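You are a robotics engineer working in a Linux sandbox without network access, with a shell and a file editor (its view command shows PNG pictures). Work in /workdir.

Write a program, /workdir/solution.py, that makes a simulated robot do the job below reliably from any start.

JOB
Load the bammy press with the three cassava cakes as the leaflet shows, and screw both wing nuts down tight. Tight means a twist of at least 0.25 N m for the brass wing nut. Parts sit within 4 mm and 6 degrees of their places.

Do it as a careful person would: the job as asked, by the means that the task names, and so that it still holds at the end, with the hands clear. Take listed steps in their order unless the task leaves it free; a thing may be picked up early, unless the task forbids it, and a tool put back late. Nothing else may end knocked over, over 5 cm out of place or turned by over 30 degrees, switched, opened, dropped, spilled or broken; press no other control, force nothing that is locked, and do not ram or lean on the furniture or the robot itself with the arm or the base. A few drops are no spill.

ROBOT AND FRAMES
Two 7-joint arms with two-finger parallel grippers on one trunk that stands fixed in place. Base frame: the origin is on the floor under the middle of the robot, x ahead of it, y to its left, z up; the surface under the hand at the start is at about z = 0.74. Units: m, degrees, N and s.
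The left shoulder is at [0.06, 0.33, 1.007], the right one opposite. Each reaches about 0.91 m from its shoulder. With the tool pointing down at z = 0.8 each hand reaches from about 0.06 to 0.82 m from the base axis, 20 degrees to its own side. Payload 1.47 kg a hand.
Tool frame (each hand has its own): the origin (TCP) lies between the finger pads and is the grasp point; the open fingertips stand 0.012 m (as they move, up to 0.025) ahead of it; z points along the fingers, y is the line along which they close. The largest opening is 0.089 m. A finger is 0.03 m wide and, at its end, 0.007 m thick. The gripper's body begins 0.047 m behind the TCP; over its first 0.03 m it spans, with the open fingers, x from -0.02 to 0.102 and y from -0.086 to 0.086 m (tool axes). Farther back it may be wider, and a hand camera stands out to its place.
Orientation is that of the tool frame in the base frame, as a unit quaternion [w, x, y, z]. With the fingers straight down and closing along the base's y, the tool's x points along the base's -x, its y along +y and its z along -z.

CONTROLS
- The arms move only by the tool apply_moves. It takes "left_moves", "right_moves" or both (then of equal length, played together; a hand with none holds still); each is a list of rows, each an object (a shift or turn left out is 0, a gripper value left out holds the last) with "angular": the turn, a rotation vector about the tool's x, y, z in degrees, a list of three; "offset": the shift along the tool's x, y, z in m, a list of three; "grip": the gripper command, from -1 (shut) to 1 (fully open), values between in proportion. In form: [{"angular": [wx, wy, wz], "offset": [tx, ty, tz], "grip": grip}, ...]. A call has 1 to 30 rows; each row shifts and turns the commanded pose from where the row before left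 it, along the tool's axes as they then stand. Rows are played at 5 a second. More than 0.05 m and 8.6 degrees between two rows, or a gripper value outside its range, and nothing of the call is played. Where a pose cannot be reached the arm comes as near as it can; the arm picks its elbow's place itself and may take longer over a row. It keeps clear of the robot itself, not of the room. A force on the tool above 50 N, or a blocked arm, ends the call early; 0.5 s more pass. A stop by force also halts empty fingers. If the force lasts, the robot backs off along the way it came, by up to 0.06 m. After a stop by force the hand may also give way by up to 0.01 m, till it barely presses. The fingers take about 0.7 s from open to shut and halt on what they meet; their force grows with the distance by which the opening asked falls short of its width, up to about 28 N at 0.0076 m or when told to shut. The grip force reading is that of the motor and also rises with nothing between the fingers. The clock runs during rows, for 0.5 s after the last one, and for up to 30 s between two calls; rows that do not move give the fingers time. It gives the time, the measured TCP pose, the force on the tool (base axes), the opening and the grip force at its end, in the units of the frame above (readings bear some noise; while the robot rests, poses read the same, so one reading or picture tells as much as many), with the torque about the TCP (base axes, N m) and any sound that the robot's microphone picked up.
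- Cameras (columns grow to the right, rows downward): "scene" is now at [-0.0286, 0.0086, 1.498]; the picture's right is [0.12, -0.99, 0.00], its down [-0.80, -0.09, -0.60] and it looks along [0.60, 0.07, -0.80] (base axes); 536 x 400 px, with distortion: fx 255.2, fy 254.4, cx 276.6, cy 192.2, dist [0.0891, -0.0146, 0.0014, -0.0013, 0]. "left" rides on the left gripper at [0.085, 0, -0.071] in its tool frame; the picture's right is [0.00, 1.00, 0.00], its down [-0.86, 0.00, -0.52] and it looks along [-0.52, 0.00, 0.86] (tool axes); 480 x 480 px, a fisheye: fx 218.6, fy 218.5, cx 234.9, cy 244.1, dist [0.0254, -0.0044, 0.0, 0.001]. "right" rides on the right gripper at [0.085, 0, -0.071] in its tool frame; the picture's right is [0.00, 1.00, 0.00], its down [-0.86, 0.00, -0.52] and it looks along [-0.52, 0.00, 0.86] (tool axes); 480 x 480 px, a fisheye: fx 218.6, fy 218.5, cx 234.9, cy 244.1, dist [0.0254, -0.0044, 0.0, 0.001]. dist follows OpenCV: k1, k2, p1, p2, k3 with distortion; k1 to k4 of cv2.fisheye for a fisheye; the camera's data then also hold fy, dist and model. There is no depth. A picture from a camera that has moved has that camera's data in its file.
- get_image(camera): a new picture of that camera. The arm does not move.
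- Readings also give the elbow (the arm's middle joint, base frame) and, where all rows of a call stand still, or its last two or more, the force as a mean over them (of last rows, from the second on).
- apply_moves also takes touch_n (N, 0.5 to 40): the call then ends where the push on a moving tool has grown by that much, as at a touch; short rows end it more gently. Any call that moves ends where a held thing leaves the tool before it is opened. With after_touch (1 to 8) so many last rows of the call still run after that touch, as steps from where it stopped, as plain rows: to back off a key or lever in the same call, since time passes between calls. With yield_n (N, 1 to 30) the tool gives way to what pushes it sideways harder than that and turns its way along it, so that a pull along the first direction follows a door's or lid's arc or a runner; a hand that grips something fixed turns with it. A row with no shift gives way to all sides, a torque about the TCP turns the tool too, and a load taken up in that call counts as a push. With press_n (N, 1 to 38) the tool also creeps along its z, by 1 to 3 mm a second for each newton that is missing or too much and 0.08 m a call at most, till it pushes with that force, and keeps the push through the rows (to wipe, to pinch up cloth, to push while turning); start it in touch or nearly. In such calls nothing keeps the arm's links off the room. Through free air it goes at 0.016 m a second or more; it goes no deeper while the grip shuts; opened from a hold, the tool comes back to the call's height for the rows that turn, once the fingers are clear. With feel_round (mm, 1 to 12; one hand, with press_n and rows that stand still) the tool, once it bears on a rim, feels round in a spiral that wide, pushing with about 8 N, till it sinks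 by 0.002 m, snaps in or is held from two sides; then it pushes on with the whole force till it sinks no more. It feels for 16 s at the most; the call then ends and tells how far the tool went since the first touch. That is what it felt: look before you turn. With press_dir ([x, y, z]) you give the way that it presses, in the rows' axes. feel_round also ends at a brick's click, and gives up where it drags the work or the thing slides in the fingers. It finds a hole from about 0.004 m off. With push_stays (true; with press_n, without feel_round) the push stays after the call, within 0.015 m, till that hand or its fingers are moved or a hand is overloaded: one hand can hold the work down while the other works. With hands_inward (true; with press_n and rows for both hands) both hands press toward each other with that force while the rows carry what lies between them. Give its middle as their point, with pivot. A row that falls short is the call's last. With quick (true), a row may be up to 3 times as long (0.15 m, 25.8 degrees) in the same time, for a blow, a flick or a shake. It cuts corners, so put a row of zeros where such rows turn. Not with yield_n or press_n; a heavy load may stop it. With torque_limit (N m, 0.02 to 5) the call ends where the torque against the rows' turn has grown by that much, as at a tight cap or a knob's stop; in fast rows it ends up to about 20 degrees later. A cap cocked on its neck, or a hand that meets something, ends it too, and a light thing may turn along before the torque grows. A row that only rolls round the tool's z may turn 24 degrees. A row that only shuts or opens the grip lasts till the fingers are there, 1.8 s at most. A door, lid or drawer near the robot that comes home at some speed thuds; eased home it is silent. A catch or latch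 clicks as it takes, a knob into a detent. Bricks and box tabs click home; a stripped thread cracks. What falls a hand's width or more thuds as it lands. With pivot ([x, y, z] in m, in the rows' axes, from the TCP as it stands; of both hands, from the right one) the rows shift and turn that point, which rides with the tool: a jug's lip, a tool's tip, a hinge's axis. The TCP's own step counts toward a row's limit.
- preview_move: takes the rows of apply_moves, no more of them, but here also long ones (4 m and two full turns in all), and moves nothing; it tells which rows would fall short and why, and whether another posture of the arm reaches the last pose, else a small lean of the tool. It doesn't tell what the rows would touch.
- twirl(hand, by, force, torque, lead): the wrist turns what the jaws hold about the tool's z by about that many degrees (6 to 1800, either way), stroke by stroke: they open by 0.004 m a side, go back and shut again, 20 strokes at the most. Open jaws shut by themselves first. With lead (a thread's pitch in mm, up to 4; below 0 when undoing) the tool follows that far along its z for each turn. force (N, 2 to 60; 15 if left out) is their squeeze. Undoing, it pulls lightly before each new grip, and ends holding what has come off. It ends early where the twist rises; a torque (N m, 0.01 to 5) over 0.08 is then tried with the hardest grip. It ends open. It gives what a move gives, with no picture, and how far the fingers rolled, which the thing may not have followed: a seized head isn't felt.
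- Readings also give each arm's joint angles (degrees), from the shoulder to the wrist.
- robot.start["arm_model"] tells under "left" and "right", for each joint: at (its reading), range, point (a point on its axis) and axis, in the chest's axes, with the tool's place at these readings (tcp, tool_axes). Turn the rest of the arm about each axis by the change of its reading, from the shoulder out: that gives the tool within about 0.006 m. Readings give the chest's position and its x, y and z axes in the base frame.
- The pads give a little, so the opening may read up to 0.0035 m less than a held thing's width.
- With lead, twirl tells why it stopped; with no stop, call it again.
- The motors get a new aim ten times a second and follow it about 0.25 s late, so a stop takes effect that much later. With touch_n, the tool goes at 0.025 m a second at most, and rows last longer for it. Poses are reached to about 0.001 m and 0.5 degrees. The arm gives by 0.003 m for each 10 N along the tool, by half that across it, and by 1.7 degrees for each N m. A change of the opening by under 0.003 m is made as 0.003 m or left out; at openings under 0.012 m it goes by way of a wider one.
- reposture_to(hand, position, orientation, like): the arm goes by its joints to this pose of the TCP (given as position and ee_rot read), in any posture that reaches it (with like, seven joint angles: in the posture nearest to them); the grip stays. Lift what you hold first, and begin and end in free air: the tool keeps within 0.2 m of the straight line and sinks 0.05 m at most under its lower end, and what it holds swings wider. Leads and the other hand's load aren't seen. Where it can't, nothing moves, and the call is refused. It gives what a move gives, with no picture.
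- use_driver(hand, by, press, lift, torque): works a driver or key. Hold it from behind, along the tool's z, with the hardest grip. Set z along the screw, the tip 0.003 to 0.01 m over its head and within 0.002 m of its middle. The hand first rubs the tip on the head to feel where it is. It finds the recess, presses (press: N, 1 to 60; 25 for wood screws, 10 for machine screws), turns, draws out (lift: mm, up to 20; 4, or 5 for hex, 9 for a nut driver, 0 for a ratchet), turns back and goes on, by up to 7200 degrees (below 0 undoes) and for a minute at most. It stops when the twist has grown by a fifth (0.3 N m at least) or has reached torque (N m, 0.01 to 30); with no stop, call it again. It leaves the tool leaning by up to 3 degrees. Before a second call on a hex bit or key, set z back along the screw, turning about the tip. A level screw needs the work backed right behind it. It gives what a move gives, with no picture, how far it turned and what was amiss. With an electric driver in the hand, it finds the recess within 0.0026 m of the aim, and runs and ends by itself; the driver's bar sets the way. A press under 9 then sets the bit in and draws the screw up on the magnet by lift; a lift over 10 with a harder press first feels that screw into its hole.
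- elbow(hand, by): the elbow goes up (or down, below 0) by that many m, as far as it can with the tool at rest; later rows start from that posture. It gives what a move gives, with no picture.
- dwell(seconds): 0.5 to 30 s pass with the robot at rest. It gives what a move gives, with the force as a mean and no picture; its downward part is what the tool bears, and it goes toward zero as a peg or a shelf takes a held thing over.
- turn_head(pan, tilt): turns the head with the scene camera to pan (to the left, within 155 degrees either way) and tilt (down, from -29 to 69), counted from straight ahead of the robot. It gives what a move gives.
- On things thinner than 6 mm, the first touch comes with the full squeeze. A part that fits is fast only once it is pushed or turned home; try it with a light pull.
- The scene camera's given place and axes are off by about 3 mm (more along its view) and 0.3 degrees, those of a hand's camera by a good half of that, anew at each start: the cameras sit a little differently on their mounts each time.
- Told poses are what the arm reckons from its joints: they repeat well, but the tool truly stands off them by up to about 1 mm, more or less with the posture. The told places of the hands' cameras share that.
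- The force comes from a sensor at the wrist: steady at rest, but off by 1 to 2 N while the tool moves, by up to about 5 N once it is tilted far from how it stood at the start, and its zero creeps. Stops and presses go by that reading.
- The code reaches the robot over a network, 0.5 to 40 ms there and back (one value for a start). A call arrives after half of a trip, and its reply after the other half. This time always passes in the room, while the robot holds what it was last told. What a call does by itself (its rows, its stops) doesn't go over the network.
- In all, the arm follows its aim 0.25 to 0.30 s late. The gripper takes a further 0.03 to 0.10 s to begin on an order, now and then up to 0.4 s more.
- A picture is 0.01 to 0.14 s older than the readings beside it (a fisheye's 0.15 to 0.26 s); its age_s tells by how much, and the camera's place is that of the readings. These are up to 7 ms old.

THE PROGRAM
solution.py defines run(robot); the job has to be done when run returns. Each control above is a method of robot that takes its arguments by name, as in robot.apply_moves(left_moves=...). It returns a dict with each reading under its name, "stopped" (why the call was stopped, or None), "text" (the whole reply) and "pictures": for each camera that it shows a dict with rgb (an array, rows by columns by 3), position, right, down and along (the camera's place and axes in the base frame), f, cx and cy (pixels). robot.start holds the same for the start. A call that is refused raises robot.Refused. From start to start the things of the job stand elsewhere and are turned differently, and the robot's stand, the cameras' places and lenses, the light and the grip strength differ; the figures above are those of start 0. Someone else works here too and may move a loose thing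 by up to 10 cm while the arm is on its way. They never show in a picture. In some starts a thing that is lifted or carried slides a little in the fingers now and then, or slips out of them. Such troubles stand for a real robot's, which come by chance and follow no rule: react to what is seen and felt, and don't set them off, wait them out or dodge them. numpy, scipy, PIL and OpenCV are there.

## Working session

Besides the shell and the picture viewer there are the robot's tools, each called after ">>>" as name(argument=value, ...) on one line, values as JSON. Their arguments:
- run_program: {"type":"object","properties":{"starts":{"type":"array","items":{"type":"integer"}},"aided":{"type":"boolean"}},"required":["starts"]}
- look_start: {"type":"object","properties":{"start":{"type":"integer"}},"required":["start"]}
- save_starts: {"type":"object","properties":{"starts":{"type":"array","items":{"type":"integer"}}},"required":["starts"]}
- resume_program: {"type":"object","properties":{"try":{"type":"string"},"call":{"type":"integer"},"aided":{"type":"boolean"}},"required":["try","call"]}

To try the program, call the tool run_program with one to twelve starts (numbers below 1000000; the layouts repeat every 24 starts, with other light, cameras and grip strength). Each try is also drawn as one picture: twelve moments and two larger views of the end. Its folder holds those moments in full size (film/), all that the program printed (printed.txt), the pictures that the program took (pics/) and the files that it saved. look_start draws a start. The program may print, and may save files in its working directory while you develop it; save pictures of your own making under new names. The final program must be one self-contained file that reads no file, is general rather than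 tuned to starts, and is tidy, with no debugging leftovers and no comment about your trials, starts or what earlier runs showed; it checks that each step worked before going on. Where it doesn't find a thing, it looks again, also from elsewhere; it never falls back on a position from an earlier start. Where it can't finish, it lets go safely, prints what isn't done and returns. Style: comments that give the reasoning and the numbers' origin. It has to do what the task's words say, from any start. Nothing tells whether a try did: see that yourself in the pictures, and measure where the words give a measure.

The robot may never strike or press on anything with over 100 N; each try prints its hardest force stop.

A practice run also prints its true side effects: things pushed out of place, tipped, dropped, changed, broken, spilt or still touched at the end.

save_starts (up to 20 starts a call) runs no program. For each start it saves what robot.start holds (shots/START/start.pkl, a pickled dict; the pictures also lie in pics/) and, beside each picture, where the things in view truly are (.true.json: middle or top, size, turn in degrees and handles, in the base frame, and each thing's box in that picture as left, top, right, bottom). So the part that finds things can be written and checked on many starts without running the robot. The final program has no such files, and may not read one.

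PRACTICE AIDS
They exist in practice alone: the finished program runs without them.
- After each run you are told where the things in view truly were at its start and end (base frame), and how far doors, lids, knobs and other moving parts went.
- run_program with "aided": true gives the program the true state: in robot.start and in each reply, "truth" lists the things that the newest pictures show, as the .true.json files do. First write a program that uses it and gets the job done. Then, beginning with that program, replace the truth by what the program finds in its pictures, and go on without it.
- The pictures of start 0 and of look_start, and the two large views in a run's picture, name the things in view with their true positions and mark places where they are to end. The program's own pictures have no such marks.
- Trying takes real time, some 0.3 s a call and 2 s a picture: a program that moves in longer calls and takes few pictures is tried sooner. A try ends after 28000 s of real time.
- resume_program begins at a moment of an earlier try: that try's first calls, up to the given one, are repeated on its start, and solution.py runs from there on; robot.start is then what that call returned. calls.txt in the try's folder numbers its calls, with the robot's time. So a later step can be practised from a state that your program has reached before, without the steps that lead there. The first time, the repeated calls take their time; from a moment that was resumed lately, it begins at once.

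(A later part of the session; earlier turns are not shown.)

>>> run_program(starts=[313,314,315,316,317,318,319,320,321,330,332,333])

```text
start 313: the program ran to its end; ended at 988 s after 677 calls; force stops 0; side effects: none; picture: runs/049_start313/film.png
truly, at the start (base frame, m): drip pan middle [0.585, 0.39, 0.749], turned 82.0 degrees; pierced ring middle [0.725, 0.614, 0.759], turned -43.0 degrees; cassava cake middle [0.775, -0.106, 0.751], turned 117.0 degrees; wooden plunger middle [0.708, -0.403, 0.763], turned 81.0 degrees; pierced ring middle [0.776, 0.465, 0.759], turned 56.0 degrees; cassava cake middle [0.462, 0.035, 0.751], turned -8.0 degrees; wooden plunger middle [0.638, -0.315, 0.763], turned -8.0 degrees; pierced ring middle [0.359, 0.252, 0.759], turned 174.0 degrees; cassava cake middle [0.632, -0.198, 0.751], turned 47.0 degrees; wooden plunger middle [0.519, -0.453, 0.763], turned -17.0 degrees; press bar middle [0.77, 0.18, 0.751], turned -80.0 degrees; brass wing nut middle [0.478, 0.165, 0.752], turned 105.0 degrees; brass wing nut middle [0.364, 0.022, 0.752], turned 63.0 degrees; cassava board middle [0.538, -0.265, 0.746], turned -90.0 degrees
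truly, at the end (base frame, m): drip pan middle [0.589, 0.071, 0.779], turned 90.0 degrees; pierced ring middle [0.589, 0.07, 0.793], turned -117.0 degrees; wooden plunger middle [0.589, 0.069, 0.819], turned -156.0 degrees; pierced ring middle [0.589, -0.005, 0.793], turned 164.0 degrees; wooden plunger middle [0.59, 0.146, 0.819], turned -23.0 degrees; pierced ring middle [0.589, 0.146, 0.793], turned 24.0 degrees; wooden plunger middle [0.589, -0.004, 0.819], turned 13.0 degrees; press bar middle [0.588, 0.069, 0.853], turned 90.0 degrees; brass wing nut middle [0.588, 0.218, 0.876], turned 72.0 degrees; brass wing nut middle [0.588, -0.078, 0.876], turned 110.0 degrees; cassava board middle [0.538, -0.265, 0.746], turned -90.0 degrees
Trying again: the left arm did not get where it was sent (stopped in row 17 (left hand): the held thing left the tool; the commanded pose is now the measured one).
Trying again: the left arm did not get where it was sent (stopped in row 3 (left hand): the held thing left the tool; the commanded pose is now the measured one).
The press is loaded and both wing nuts are tight.

start 314: the program ran to its end; ended at 1027 s after 697 calls; force stops 0; side effects: none; picture: runs/049_start314/film.png
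truly, at the start (base frame, m): drip pan middle [0.447, 0.215, 0.749], turned 87.0 degrees; pierced ring middle [0.654, 0.481, 0.759], turned -117.0 degrees; cassava cake middle [0.496, -0.429, 0.751], turned -131.0 degrees; wooden plunger middle [0.639, -0.535, 0.763], turned -31.0 degrees; pierced ring middle [0.903, 0.302, 0.759], turned 136.0 degrees; cassava cake middle [0.761, -0.469, 0.751], turned -51.0 degrees; wooden plunger middle [0.444, -0.024, 0.763], turned -60.0 degrees; pierced ring middle [0.572, 0.257, 0.759], turned -127.0 degrees; cassava cake middle [0.694, -0.187, 0.757], turned 136.0 degrees; wooden plunger middle [0.91, -0.353, 0.763], turned 42.0 degrees; press bar middle [0.742, 0.043, 0.751], turned 86.0 degrees; brass wing nut middle [0.783, 0.274, 0.752], turned -150.0 degrees; brass wing nut middle [0.769, -0.317, 0.752], turned -168.0 degrees; cassava board middle [0.623, -0.31, 0.746], turned -93.0 degrees
truly, at the end (base frame, m): drip pan middle [0.637, 0.02, 0.779], turned 90.0 degrees; pierced ring middle [0.637, 0.095, 0.793], turned 123.0 degrees; wooden plunger middle [0.637, 0.022, 0.819], turned 87.0 degrees; pierced ring middle [0.637, -0.057, 0.793], turned -134.0 degrees; wooden plunger middle [0.637, 0.095, 0.819], turned -179.0 degrees; pierced ring middle [0.637, 0.021, 0.793], turned -141.0 degrees; wooden plunger middle [0.638, -0.057, 0.819], turned -77.0 degrees; press bar middle [0.639, 0.02, 0.853], turned 90.0 degrees; brass wing nut middle [0.638, 0.168, 0.876], turned 27.0 degrees; brass wing nut middle [0.638, -0.128, 0.876], turned -95.0 degrees; cassava board middle [0.623, -0.31, 0.746], turned -93.0 degrees
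The press is loaded and both wing nuts are tight.

start 315: the program ran to its end; ended at 1203 s after 834 calls; force stops 0; side effects: none; picture: runs/049_start315/film.png
truly, at the start (base frame, m): drip pan middle [0.599, 0.325, 0.749], turned -160.0 degrees; pierced ring middle [0.888, 0.346, 0.759], turned 172.0 degrees; cassava cake middle [0.676, -0.39, 0.751], turned -57.0 degrees; wooden plunger middle [0.576, -0.28, 0.763], turned -25.0 degrees; pierced ring middle [0.549, 0.523, 0.759], turned -44.0 degrees; cassava cake middle [0.523, -0.424, 0.758], turned -103.0 degrees; wooden plunger middle [0.467, 0.031, 0.763], turned 112.0 degrees; pierced ring middle [0.446, 0.147, 0.759], turned 55.0 degrees; cassava cake middle [0.487, -0.245, 0.763], turned -166.0 degrees; wooden plunger middle [0.763, -0.367, 0.763], turned 45.0 degrees; press bar middle [0.733, 0.02, 0.751], turned 103.0 degrees; brass wing nut middle [0.768, 0.251, 0.752], turned -13.0 degrees; brass wing nut middle [0.722, -0.221, 0.752], turned 135.0 degrees; cassava board middle [0.469, -0.331, 0.746], turned -92.0 degrees
truly, at the end (base frame, m): drip pan middle [0.587, 0.02, 0.779], turned 90.0 degrees; pierced ring middle [0.587, -0.055, 0.793], turned -69.0 degrees; wooden plunger middle [0.589, 0.02, 0.819], turned -11.0 degrees; pierced ring middle [0.588, 0.095, 0.793], turned -77.0 degrees; wooden plunger middle [0.588, 0.096, 0.819], turned 109.0 degrees; pierced ring middle [0.588, 0.02, 0.793], turned 55.0 degrees; wooden plunger middle [0.587, -0.055, 0.819], turned 76.0 degrees; press bar middle [0.588, 0.019, 0.853], turned 90.0 degrees; brass wing nut middle [0.588, 0.168, 0.876], turned 31.0 degrees; brass wing nut middle [0.588, -0.128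, 0.876], turned -118.0 degrees; cassava board middle [0.469, -0.331, 0.746], turned -92.0 degrees
Trying again: the bar lies otherwise than was thought.
Trying again: the bar lies otherwise than was thought.
Trying again: the left arm did not get where it was sent (stopped in row 9 (left hand): the held thing left the tool; the commanded pose is now the measured one).
The press is loaded and both wing nuts are tight.

start 316: the program ran to its end; ended at 930 s after 636 calls; force stops 0; side effects: none; picture: runs/049_start316/film.png
truly, at the start (base frame, m): drip pan middle [0.539, 0.564, 0.749], turned -88.0 degrees; pierced ring middle [0.641, 0.674, 0.759], turned 144.0 degrees; cassava cake middle [0.496, 0.249, 0.751], turned 28.0 degrees; wooden plunger middle [0.413, 0.189, 0.763], turned 96.0 degrees; pierced ring middle [0.64, 0.522, 0.759], turned -5.0 degrees; cassava cake middle [0.45, -0.246, 0.751], turned -79.0 degrees; wooden plunger middle [0.651, -0.271, 0.763], turned 100.0 degrees; pierced ring middle [0.739, 0.408, 0.759], turned -150.0 degrees; cassava cake middle [0.667, -0.073, 0.751], turned 133.0 degrees; wooden plunger middle [0.802, 0.006, 0.763], turned -40.0 degrees; press bar middle [0.822, 0.527, 0.751], turned -90.0 degrees; brass wing nut middle [0.341, 0.332, 0.752], turned 170.0 degrees; brass wing nut middle [0.697, 0.165, 0.752], turned -101.0 degrees; cassava board middle [0.538, -0.115, 0.746], turned -90.0 degrees
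truly, at the end (base frame, m): drip pan middle [0.588, 0.221, 0.779], turned -90.0 degrees; pierced ring middle [0.588, 0.297, 0.793], turned -37.0 degrees; wooden plunger middle [0.588, 0.298, 0.819], turned 155.0 degrees; pierced ring middle [0.588, 0.221, 0.793], turned -34.0 degrees; wooden plunger middle [0.586, 0.144, 0.819], turned -22.0 degrees; pierced ring middle [0.587, 0.144, 0.793], turned 14.0 degrees; cassava cake middle [0.588, 0.144, 0.785], turned -107.0 degrees; wooden plunger middle [0.588, 0.222, 0.819], turned 18.0 degrees; press bar middle [0.588, 0.219, 0.853], turned -90.0 degrees; brass wing nut middle [0.588, 0.368, 0.876], turned -96.0 degrees; brass wing nut middle [0.588, 0.072, 0.876], turned -122.0 degrees
The press is loaded and both wing nuts are tight.

start 317: the program ran to its end; ended at 881 s after 610 calls; force stops 0; side effects: none; picture: runs/049_start317/film.png
truly, at the start (base frame, m): drip pan middle [0.352, 0.256, 0.749], turned 70.0 degrees; pierced ring middle [0.565, 0.582, 0.759], turned 15.0 degrees; cassava cake middle [0.398, -0.232, 0.751], turned 64.0 degrees; wooden plunger middle [0.479, 0.228, 0.763], turned -79.0 degrees; pierced ring middle [0.56, 0.449, 0.759], turned 84.0 degrees; cassava cake middle [0.543, -0.287, 0.751], turned 24.0 degrees; wooden plunger middle [0.838, -0.128, 0.763], turned 26.0 degrees; pierced ring middle [0.679, 0.492, 0.759], turned 64.0 degrees; cassava cake middle [0.638, 0.005, 0.751], turned -144.0 degrees; wooden plunger middle [0.728, -0.151, 0.763], turned 67.0 degrees; press bar middle [0.757, 0.271, 0.751], turned -90.0 degrees; brass wing nut middle [0.469, 0.605, 0.752], turned -123.0 degrees; brass wing nut middle [0.729, 0.043, 0.752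], turned 55.0 degrees; cassava board middle [0.46, -0.132, 0.746], turned -85.0 degrees
truly, at the end (base frame, m): drip pan middle [0.588, 0.219, 0.779], turned 89.0 degrees; pierced ring middle [0.588, 0.295, 0.793], turned -166.0 degrees; wooden plunger middle [0.587, 0.295, 0.819], turned -20.0 degrees; pierced ring middle [0.588, 0.142, 0.793], turned -140.0 degrees; wooden plunger middle [0.587, 0.22, 0.819], turned 87.0 degrees; pierced ring middle [0.587, 0.219, 0.793], turned 34.0 degrees; wooden plunger middle [0.588, 0.143, 0.819], turned -52.0 degrees; press bar middle [0.588, 0.218, 0.853], turned -90.0 degrees; brass wing nut middle [0.588, 0.368, 0.876], turned -89.0 degrees; brass wing nut middle [0.588, 0.072, 0.876], turned 58.0 degrees
The press is loaded and both wing nuts are tight.

start 318: the program ran to its end; ended at 1020 s after 692 calls; force stops 0; side effects: none; picture: runs/049_start318/film.png
truly, at the start (base frame, m): drip pan middle [0.377, 0.502, 0.749], turned 160.0 degrees; pierced ring middle [0.714, 0.693, 0.759], turned 168.0 degrees; cassava cake middle [0.59, -0.23, 0.763], turned -101.0 degrees; wooden plunger middle [0.705, 0.067, 0.763], turned -113.0 degrees; pierced ring middle [0.756, 0.554, 0.759], turned 37.0 degrees; cassava cake middle [0.805, -0.072, 0.751], turned 30.0 degrees; wooden plunger middle [0.361, -0.012, 0.763], turned 46.0 degrees; pierced ring middle [0.796, 0.385, 0.759], turned 92.0 degrees; cassava cake middle [0.489, -0.287, 0.757], turned 165.0 degrees; wooden plunger middle [0.685, -0.286, 0.763], turned -140.0 degrees; press bar middle [0.71, 0.287, 0.751], turned -88.0 degrees; brass wing nut middle [0.372, 0.27, 0.752], turned -146.0 degrees; brass wing nut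 middle [0.428, 0.123, 0.752], turned 91.0 degrees; cassava board middle [0.559, -0.152, 0.746], turned -95.0 degrees
truly, at the end (base frame, m): drip pan middle [0.588, 0.221, 0.779], turned 90.0 degrees; pierced ring middle [0.589, 0.297, 0.793], turned 46.0 degrees; wooden plunger middle [0.589, 0.222, 0.819], turned -54.0 degrees; pierced ring middle [0.589, 0.221, 0.793], turned -54.0 degrees; wooden plunger middle [0.589, 0.298, 0.819], turned 107.0 degrees; pierced ring middle [0.588, 0.144, 0.793], turned -174.0 degrees; wooden plunger middle [0.589, 0.144, 0.819], turned 126.0 degrees; press bar middle [0.588, 0.22, 0.853], turned -90.0 degrees; brass wing nut middle [0.588, 0.368, 0.876], turned -88.0 degrees; brass wing nut middle [0.588, 0.072, 0.876], turned 57.0 degrees
Trying again: the right arm did not get where it was sent (stopped in row 23 (right hand): the held thing left the tool; the commanded pose is now the measured one).
The press is loaded and both wing nuts are tight.

start 319: the program ran to its end; ended at 898 s after 600 calls; force stops 0; side effects: none; picture: runs/049_start319/film.png
truly, at the start (base frame, m): drip pan middle [0.378, 0.271, 0.749], turned -92.0 degrees; pierced ring middle [0.81, 0.589, 0.759], turned -153.0 degrees; cassava cake middle [0.487, -0.004, 0.751], turned -42.0 degrees; wooden plunger middle [0.811, -0.083, 0.763], turned 95.0 degrees; pierced ring middle [0.559, 0.369, 0.759], turned 58.0 degrees; cassava cake middle [0.755, -0.322, 0.751], turned 23.0 degrees; wooden plunger middle [0.659, -0.327, 0.763], turned -66.0 degrees; pierced ring middle [0.723, 0.308, 0.759], turned -141.0 degrees; cassava cake middle [0.591, -0.233, 0.759], turned -5.0 degrees; wooden plunger middle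 [0.337, -0.14, 0.763], turned -61.0 degrees; press bar middle [0.71, 0.078, 0.751], turned -81.0 degrees; brass wing nut middle [0.701, 0.393, 0.752], turned -134.0 degrees; brass wing nut middle [0.66, -0.145, 0.752], turned 18.0 degrees; cassava board middle [0.537, -0.218, 0.746], turned -90.0 degrees
truly, at the end (base frame, m): drip pan middle [0.588, 0.12, 0.779], turned -90.0 degrees; pierced ring middle [0.588, 0.044, 0.793], turned -78.0 degrees; wooden plunger middle [0.588, 0.043, 0.819], turned -25.0 degrees; pierced ring middle [0.588, 0.196, 0.793], turned -67.0 degrees; wooden plunger middle [0.587, 0.122, 0.819], turned 55.0 degrees; pierced ring middle [0.587, 0.121, 0.793], turned -157.0 degrees; wooden plunger middle [0.588, 0.196, 0.819], turned -59.0 degrees; press bar middle [0.588, 0.12, 0.853], turned -90.0 degrees; brass wing nut middle [0.588, 0.268, 0.876], turned -109.0 degrees; brass wing nut middle [0.588, -0.028, 0.876], turned 116.0 degrees; cassava board middle [0.537, -0.218, 0.746], turned -90.0 degrees
Trying again: the ring is not where it was.
The press is loaded and both wing nuts are tight.

start 320: the program ran to its end; ended at 1070 s after 750 calls; force stops 0; side effects: none; picture: runs/049_start320/film.png
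truly, at the start (base frame, m): drip pan middle [0.38, 0.365, 0.749], turned -81.0 degrees; pierced ring middle [0.742, 0.257, 0.759], turned 178.0 degrees; cassava cake middle [0.403, -0.192, 0.763], turned -71.0 degrees; wooden plunger middle [0.837, -0.271, 0.763], turned -173.0 degrees; pierced ring middle [0.53, 0.393, 0.759], turned -75.0 degrees; cassava cake middle [0.502, 0.013, 0.751], turned -61.0 degrees; wooden plunger middle [0.378, 0.063, 0.763], turned -178.0 degrees; pierced ring middle [0.646, 0.317, 0.759], turned -158.0 degrees; cassava cake middle [0.653, -0.426, 0.751], turned 145.0 degrees; wooden plunger middle [0.751, -0.358, 0.763], turned 145.0 degrees; press bar middle [0.799, -0.029, 0.751], turned 87.0 degrees; brass wing nut middle [0.702, 0.459, 0.752], turned -46.0 degrees; brass wing nut middle [0.701, -0.144, 0.752], turned 153.0 degrees; cassava board middle [0.468, -0.256, 0.746], turned -67.0 degrees
truly, at the end (base frame, m): drip pan middle [0.588, 0.07, 0.779], turned -90.0 degrees; pierced ring middle [0.588, -0.006, 0.793], turned 47.0 degrees; wooden plunger middle [0.588, -0.005, 0.819], turned -99.0 degrees; pierced ring middle [0.589, 0.145, 0.793], turned 120.0 degrees; wooden plunger middle [0.589, 0.145, 0.819], turned 61.0 degrees; pierced ring middle [0.589, 0.07, 0.793], turned -173.0 degrees; wooden plunger middle [0.589, 0.07, 0.819], turned -99.0 degrees; press bar middle [0.587, 0.07, 0.853], turned 90.0 degrees; brass wing nut middle [0.588, 0.218, 0.876], turned -107.0 degrees; brass wing nut middle [0.588, -0.078, 0.876], turned -88.0 degrees; cassava board middle [0.468, -0.256, 0.746], turned -67.0 degrees
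Trying again: the right arm did not get where it was sent (stopped in row 1 (right hand): the held thing left the tool; the commanded pose is now the measured one).
Trying again: the left arm did not get where it was sent (stopped in row 13 (left hand): the held thing left the tool; the commanded pose is now the measured one).
Trying again: the fingers have slid off the nut's tapered hub.
The press is loaded and both wing nuts are tight.

start 321: the program ran to its end; ended at 1064 s after 719 calls; force stops 0; side effects: none; picture: runs/049_start321/film.png
truly, at the start (base frame, m): drip pan middle [0.54, 0.501, 0.749], turned 59.0 degrees; pierced ring middle [0.79, 0.545, 0.759], turned 58.0 degrees; cassava cake middle [0.499, -0.12, 0.758], turned 32.0 degrees; wooden plunger middle [0.705, -0.305, 0.763], turned 100.0 degrees; pierced ring middle [0.724, 0.361, 0.759], turned -41.0 degrees; cassava cake middle [0.594, -0.163, 0.758], turned 33.0 degrees; wooden plunger middle [0.317, -0.145, 0.763], turned -51.0 degrees; pierced ring middle [0.412, 0.046, 0.759], turned -86.0 degrees; cassava cake middle [0.568, -0.392, 0.763], turned -170.0 degrees; wooden plunger middle [0.766, -0.108, 0.763], turned -73.0 degrees; press bar middle [0.738, 0.115, 0.751], turned -83.0 degrees; brass wing nut middle [0.585, 0.303, 0.752], turned 11.0 degrees; brass wing nut middle [0.74, -0.228, 0.752], turned 2.0 degrees; cassava board middle [0.538, -0.265, 0.746], turned -90.0 degrees
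truly, at the end (base frame, m): drip pan middle [0.588, 0.069, 0.779], turned 89.0 degrees; pierced ring middle [0.587, -0.007, 0.793], turned 162.0 degrees; wooden plunger middle [0.589, 0.071, 0.819], turned -141.0 degrees; pierced ring middle [0.589, 0.145, 0.793], turned 149.0 degrees; wooden plunger middle [0.59, 0.145, 0.819], turned -155.0 degrees; pierced ring middle [0.588, 0.07, 0.793], turned -87.0 degrees; wooden plunger middle [0.587, -0.006, 0.819], turned 1.0 degrees; press bar middle [0.587, 0.069, 0.853], turned -90.0 degrees; brass wing nut middle [0.588, 0.218, 0.876], turned 29.0 degrees; brass wing nut middle [0.588, -0.078, 0.876], turned 110.0 degrees; cassava board middle [0.538, -0.265, 0.746], turned -90.0 degrees
The press is loaded and both wing nuts are tight.

start 330: the program ran to its end; ended at 859 s after 598 calls; force stops 0; side effects: none; picture: runs/049_start330/film.png
truly, at the start (base frame, m): drip pan middle [0.536, 0.45, 0.749], turned 70.0 degrees; pierced ring middle [0.769, 0.53, 0.759], turned 177.0 degrees; cassava cake middle [0.487, -0.205, 0.763], turned -71.0 degrees; wooden plunger middle [0.613, -0.163, 0.763], turned 138.0 degrees; pierced ring middle [0.714, 0.343, 0.759], turned -178.0 degrees; cassava cake middle [0.656, -0.295, 0.751], turned -20.0 degrees; wooden plunger middle [0.427, 0.116, 0.763], turned 90.0 degrees; pierced ring middle [0.481, 0.231, 0.759], turned 1.0 degrees; cassava cake middle [0.74, -0.332, 0.751], turned 113.0 degrees; wooden plunger middle [0.474, -0.387, 0.763], turned 3.0 degrees; press bar middle [0.734, 0.082, 0.751], turned -101.0 degrees; brass wing nut middle [0.689, 0.585, 0.752], turned 165.0 degrees; brass wing nut middle [0.716, -0.164, 0.752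], turned -101.0 degrees; cassava board middle [0.472, -0.208, 0.746], turned -99.0 degrees
truly, at the end (base frame, m): drip pan middle [0.588, 0.12, 0.779], turned 89.0 degrees; pierced ring middle [0.587, 0.045, 0.793], turned -93.0 degrees; wooden plunger middle [0.59, 0.12, 0.819], turned -102.0 degrees; pierced ring middle [0.589, 0.195, 0.793], turned 21.0 degrees; wooden plunger middle [0.588, 0.196, 0.819], turned 148.0 degrees; pierced ring middle [0.588, 0.12, 0.793], turned -58.0 degrees; wooden plunger middle [0.587, 0.045, 0.819], turned 33.0 degrees; press bar middle [0.588, 0.12, 0.853], turned 90.0 degrees; brass wing nut middle [0.588, 0.268, 0.876], turned -141.0 degrees; brass wing nut middle [0.588, -0.028, 0.876], turned -61.0 degrees; cassava board middle [0.472, -0.208, 0.746], turned -99.0 degrees
Trying again: the ring is not where it was.
Trying again: the nut lies otherwise than was thought.
The press is loaded and both wing nuts are tight.

start 332: the program ran to its end; ended at 938 s after 633 calls; force stops 0; side effects: none; picture: runs/049_start332/film.png
truly, at the start (base frame, m): drip pan middle [0.567, 0.327, 0.749], turned -89.0 degrees; pierced ring middle [0.717, 0.369, 0.759], turned -140.0 degrees; cassava cake middle [0.616, -0.57, 0.751], turned 173.0 degrees; wooden plunger middle [0.891, -0.331, 0.763], turned -156.0 degrees; pierced ring middle [0.736, 0.218, 0.759], turned -171.0 degrees; cassava cake middle [0.701, -0.577, 0.751], turned -163.0 degrees; wooden plunger middle [0.796, -0.025, 0.763], turned 178.0 degrees; pierced ring middle [0.462, 0.111, 0.759], turned -2.0 degrees; cassava cake middle [0.454, -0.338, 0.761], turned 122.0 degrees; wooden plunger middle [0.696, -0.362, 0.763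], turned 83.0 degrees; press bar middle [0.718, -0.08, 0.751], turned -90.0 degrees; brass wing nut middle [0.427, 0.256, 0.752], turned 82.0 degrees; brass wing nut middle [0.667, -0.057, 0.752], turned 92.0 degrees; cassava board middle [0.484, -0.281, 0.746], turned -69.0 degrees
truly, at the end (base frame, m): drip pan middle [0.587, -0.079, 0.779], turned -90.0 degrees; pierced ring middle [0.587, -0.003, 0.793], turned 56.0 degrees; wooden plunger middle [0.587, -0.153, 0.819], turned -66.0 degrees; pierced ring middle [0.587, -0.08, 0.793], turned -170.0 degrees; wooden plunger middle [0.587, -0.081, 0.819], turned 57.0 degrees; pierced ring middle [0.587, -0.155, 0.793], turned 118.0 degrees; wooden plunger middle [0.587, -0.002, 0.819], turned 100.0 degrees; press bar middle [0.587, -0.079, 0.853], turned -90.0 degrees; brass wing nut middle [0.588, 0.068, 0.876], turned 55.0 degrees; brass wing nut middle [0.588, -0.228, 0.876], turned 98.0 degrees; cassava board middle [0.484, -0.281, 0.746], turned -69.0 degrees
The press is loaded and both wing nuts are tight.

start 333: the program ran to its end; ended at 1042 s after 716 calls; force stops 0; side effects: none; picture: runs/049_start333/film.png
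truly, at the start (base frame, m): drip pan middle [0.442, 0.4, 0.749], turned 69.0 degrees; pierced ring middle [0.609, 0.555, 0.759], turned -13.0 degrees; cassava cake middle [0.507, -0.092, 0.751], turned -104.0 degrees; wooden plunger middle [0.846, -0.261, 0.763], turned 27.0 degrees; pierced ring middle [0.798, 0.375, 0.759], turned -3.0 degrees; cassava cake middle [0.63, -0.28, 0.751], turned -20.0 degrees; wooden plunger middle [0.73, -0.319, 0.763], turned 36.0 degrees; pierced ring middle [0.606, 0.365, 0.759], turned 147.0 degrees; cassava cake middle [0.564, -0.384, 0.751], turned 160.0 degrees; wooden plunger middle [0.716, -0.141, 0.763], turned 6.0 degrees; press bar middle [0.718, 0.133, 0.751], turned -96.0 degrees; brass wing nut middle [0.401, 0.111, 0.752], turned 179.0 degrees; brass wing nut middle [0.447, 0.013, 0.752], turned 152.0 degrees; cassava board middle [0.473, -0.278, 0.746], turned -80.0 degrees
truly, at the end (base frame, m): drip pan middle [0.588, 0.071, 0.779], turned 90.0 degrees; pierced ring middle [0.588, 0.071, 0.793], turned -95.0 degrees; wooden plunger middle [0.589, 0.145, 0.819], turned -94.0 degrees; pierced ring middle [0.587, -0.004, 0.793], turned 88.0 degrees; wooden plunger middle [0.587, -0.003, 0.819], turned 55.0 degrees; pierced ring middle [0.588, 0.146, 0.793], turned -3.0 degrees; wooden plunger middle [0.589, 0.071, 0.819], turned 126.0 degrees; press bar middle [0.588, 0.07, 0.853], turned -90.0 degrees; brass wing nut middle [0.588, 0.218, 0.876], turned -154.0 degrees; brass wing nut middle [0.588, -0.078, 0.876], turned -172.0 degrees; cassava board middle [0.473, -0.278, 0.746], turned -80.0 degrees
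Trying again: the left arm did not get where it was sent (stopped in row 14 (left hand): the held thing left the tool; the commanded pose is now the measured one).
Trying again: the ring is not where it was.
Trying again: the left arm did not get where it was sent (stopped in row 3 (left hand): the held thing left the tool; the commanded pose is now the measured one).
The press is loaded and both wing nuts are tight.
```

View /workdir/runs/049_start320/film.png

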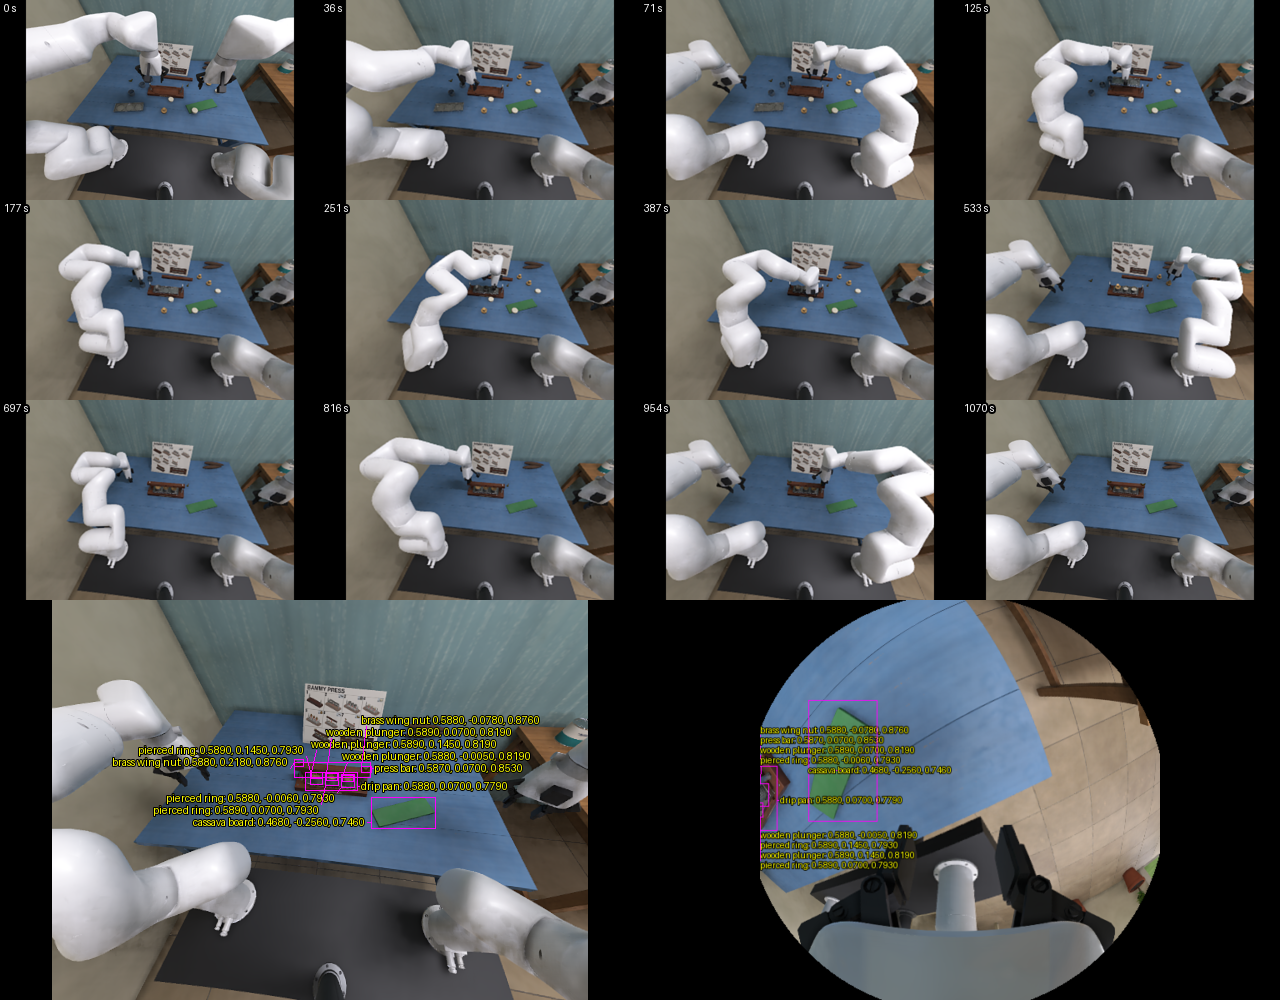

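```bash
cd /workdir && cmp solution.py runs/049_start333/solution.py && cmp solution.py dev/clean_v6.py && echo identical; grep -n -i 'dbg\|truth\|open(\|pickle\|trial\|earlier run\|start [0-9]' solution.py; cat runs/049_start*/printed.txt | sed 's/(stopped in row.*held thing left.*/SLIP/; s/the \(left\|right\) arm did not get where it was sent //' | sort | uniq -c; grep -l 'held thing left' runs/049_start*/printed.txt | wc -l
```

```text
identical
     12 The press is loaded and both wing nuts are tight.
      8 Trying again: SLIP
      2 Trying again: the bar lies otherwise than was thought.
      1 Trying again: the fingers have slid off the nut's tapered hub.
      1 Trying again: the nut lies otherwise than was thought.
      3 Trying again: the ring is not where it was.
5
```

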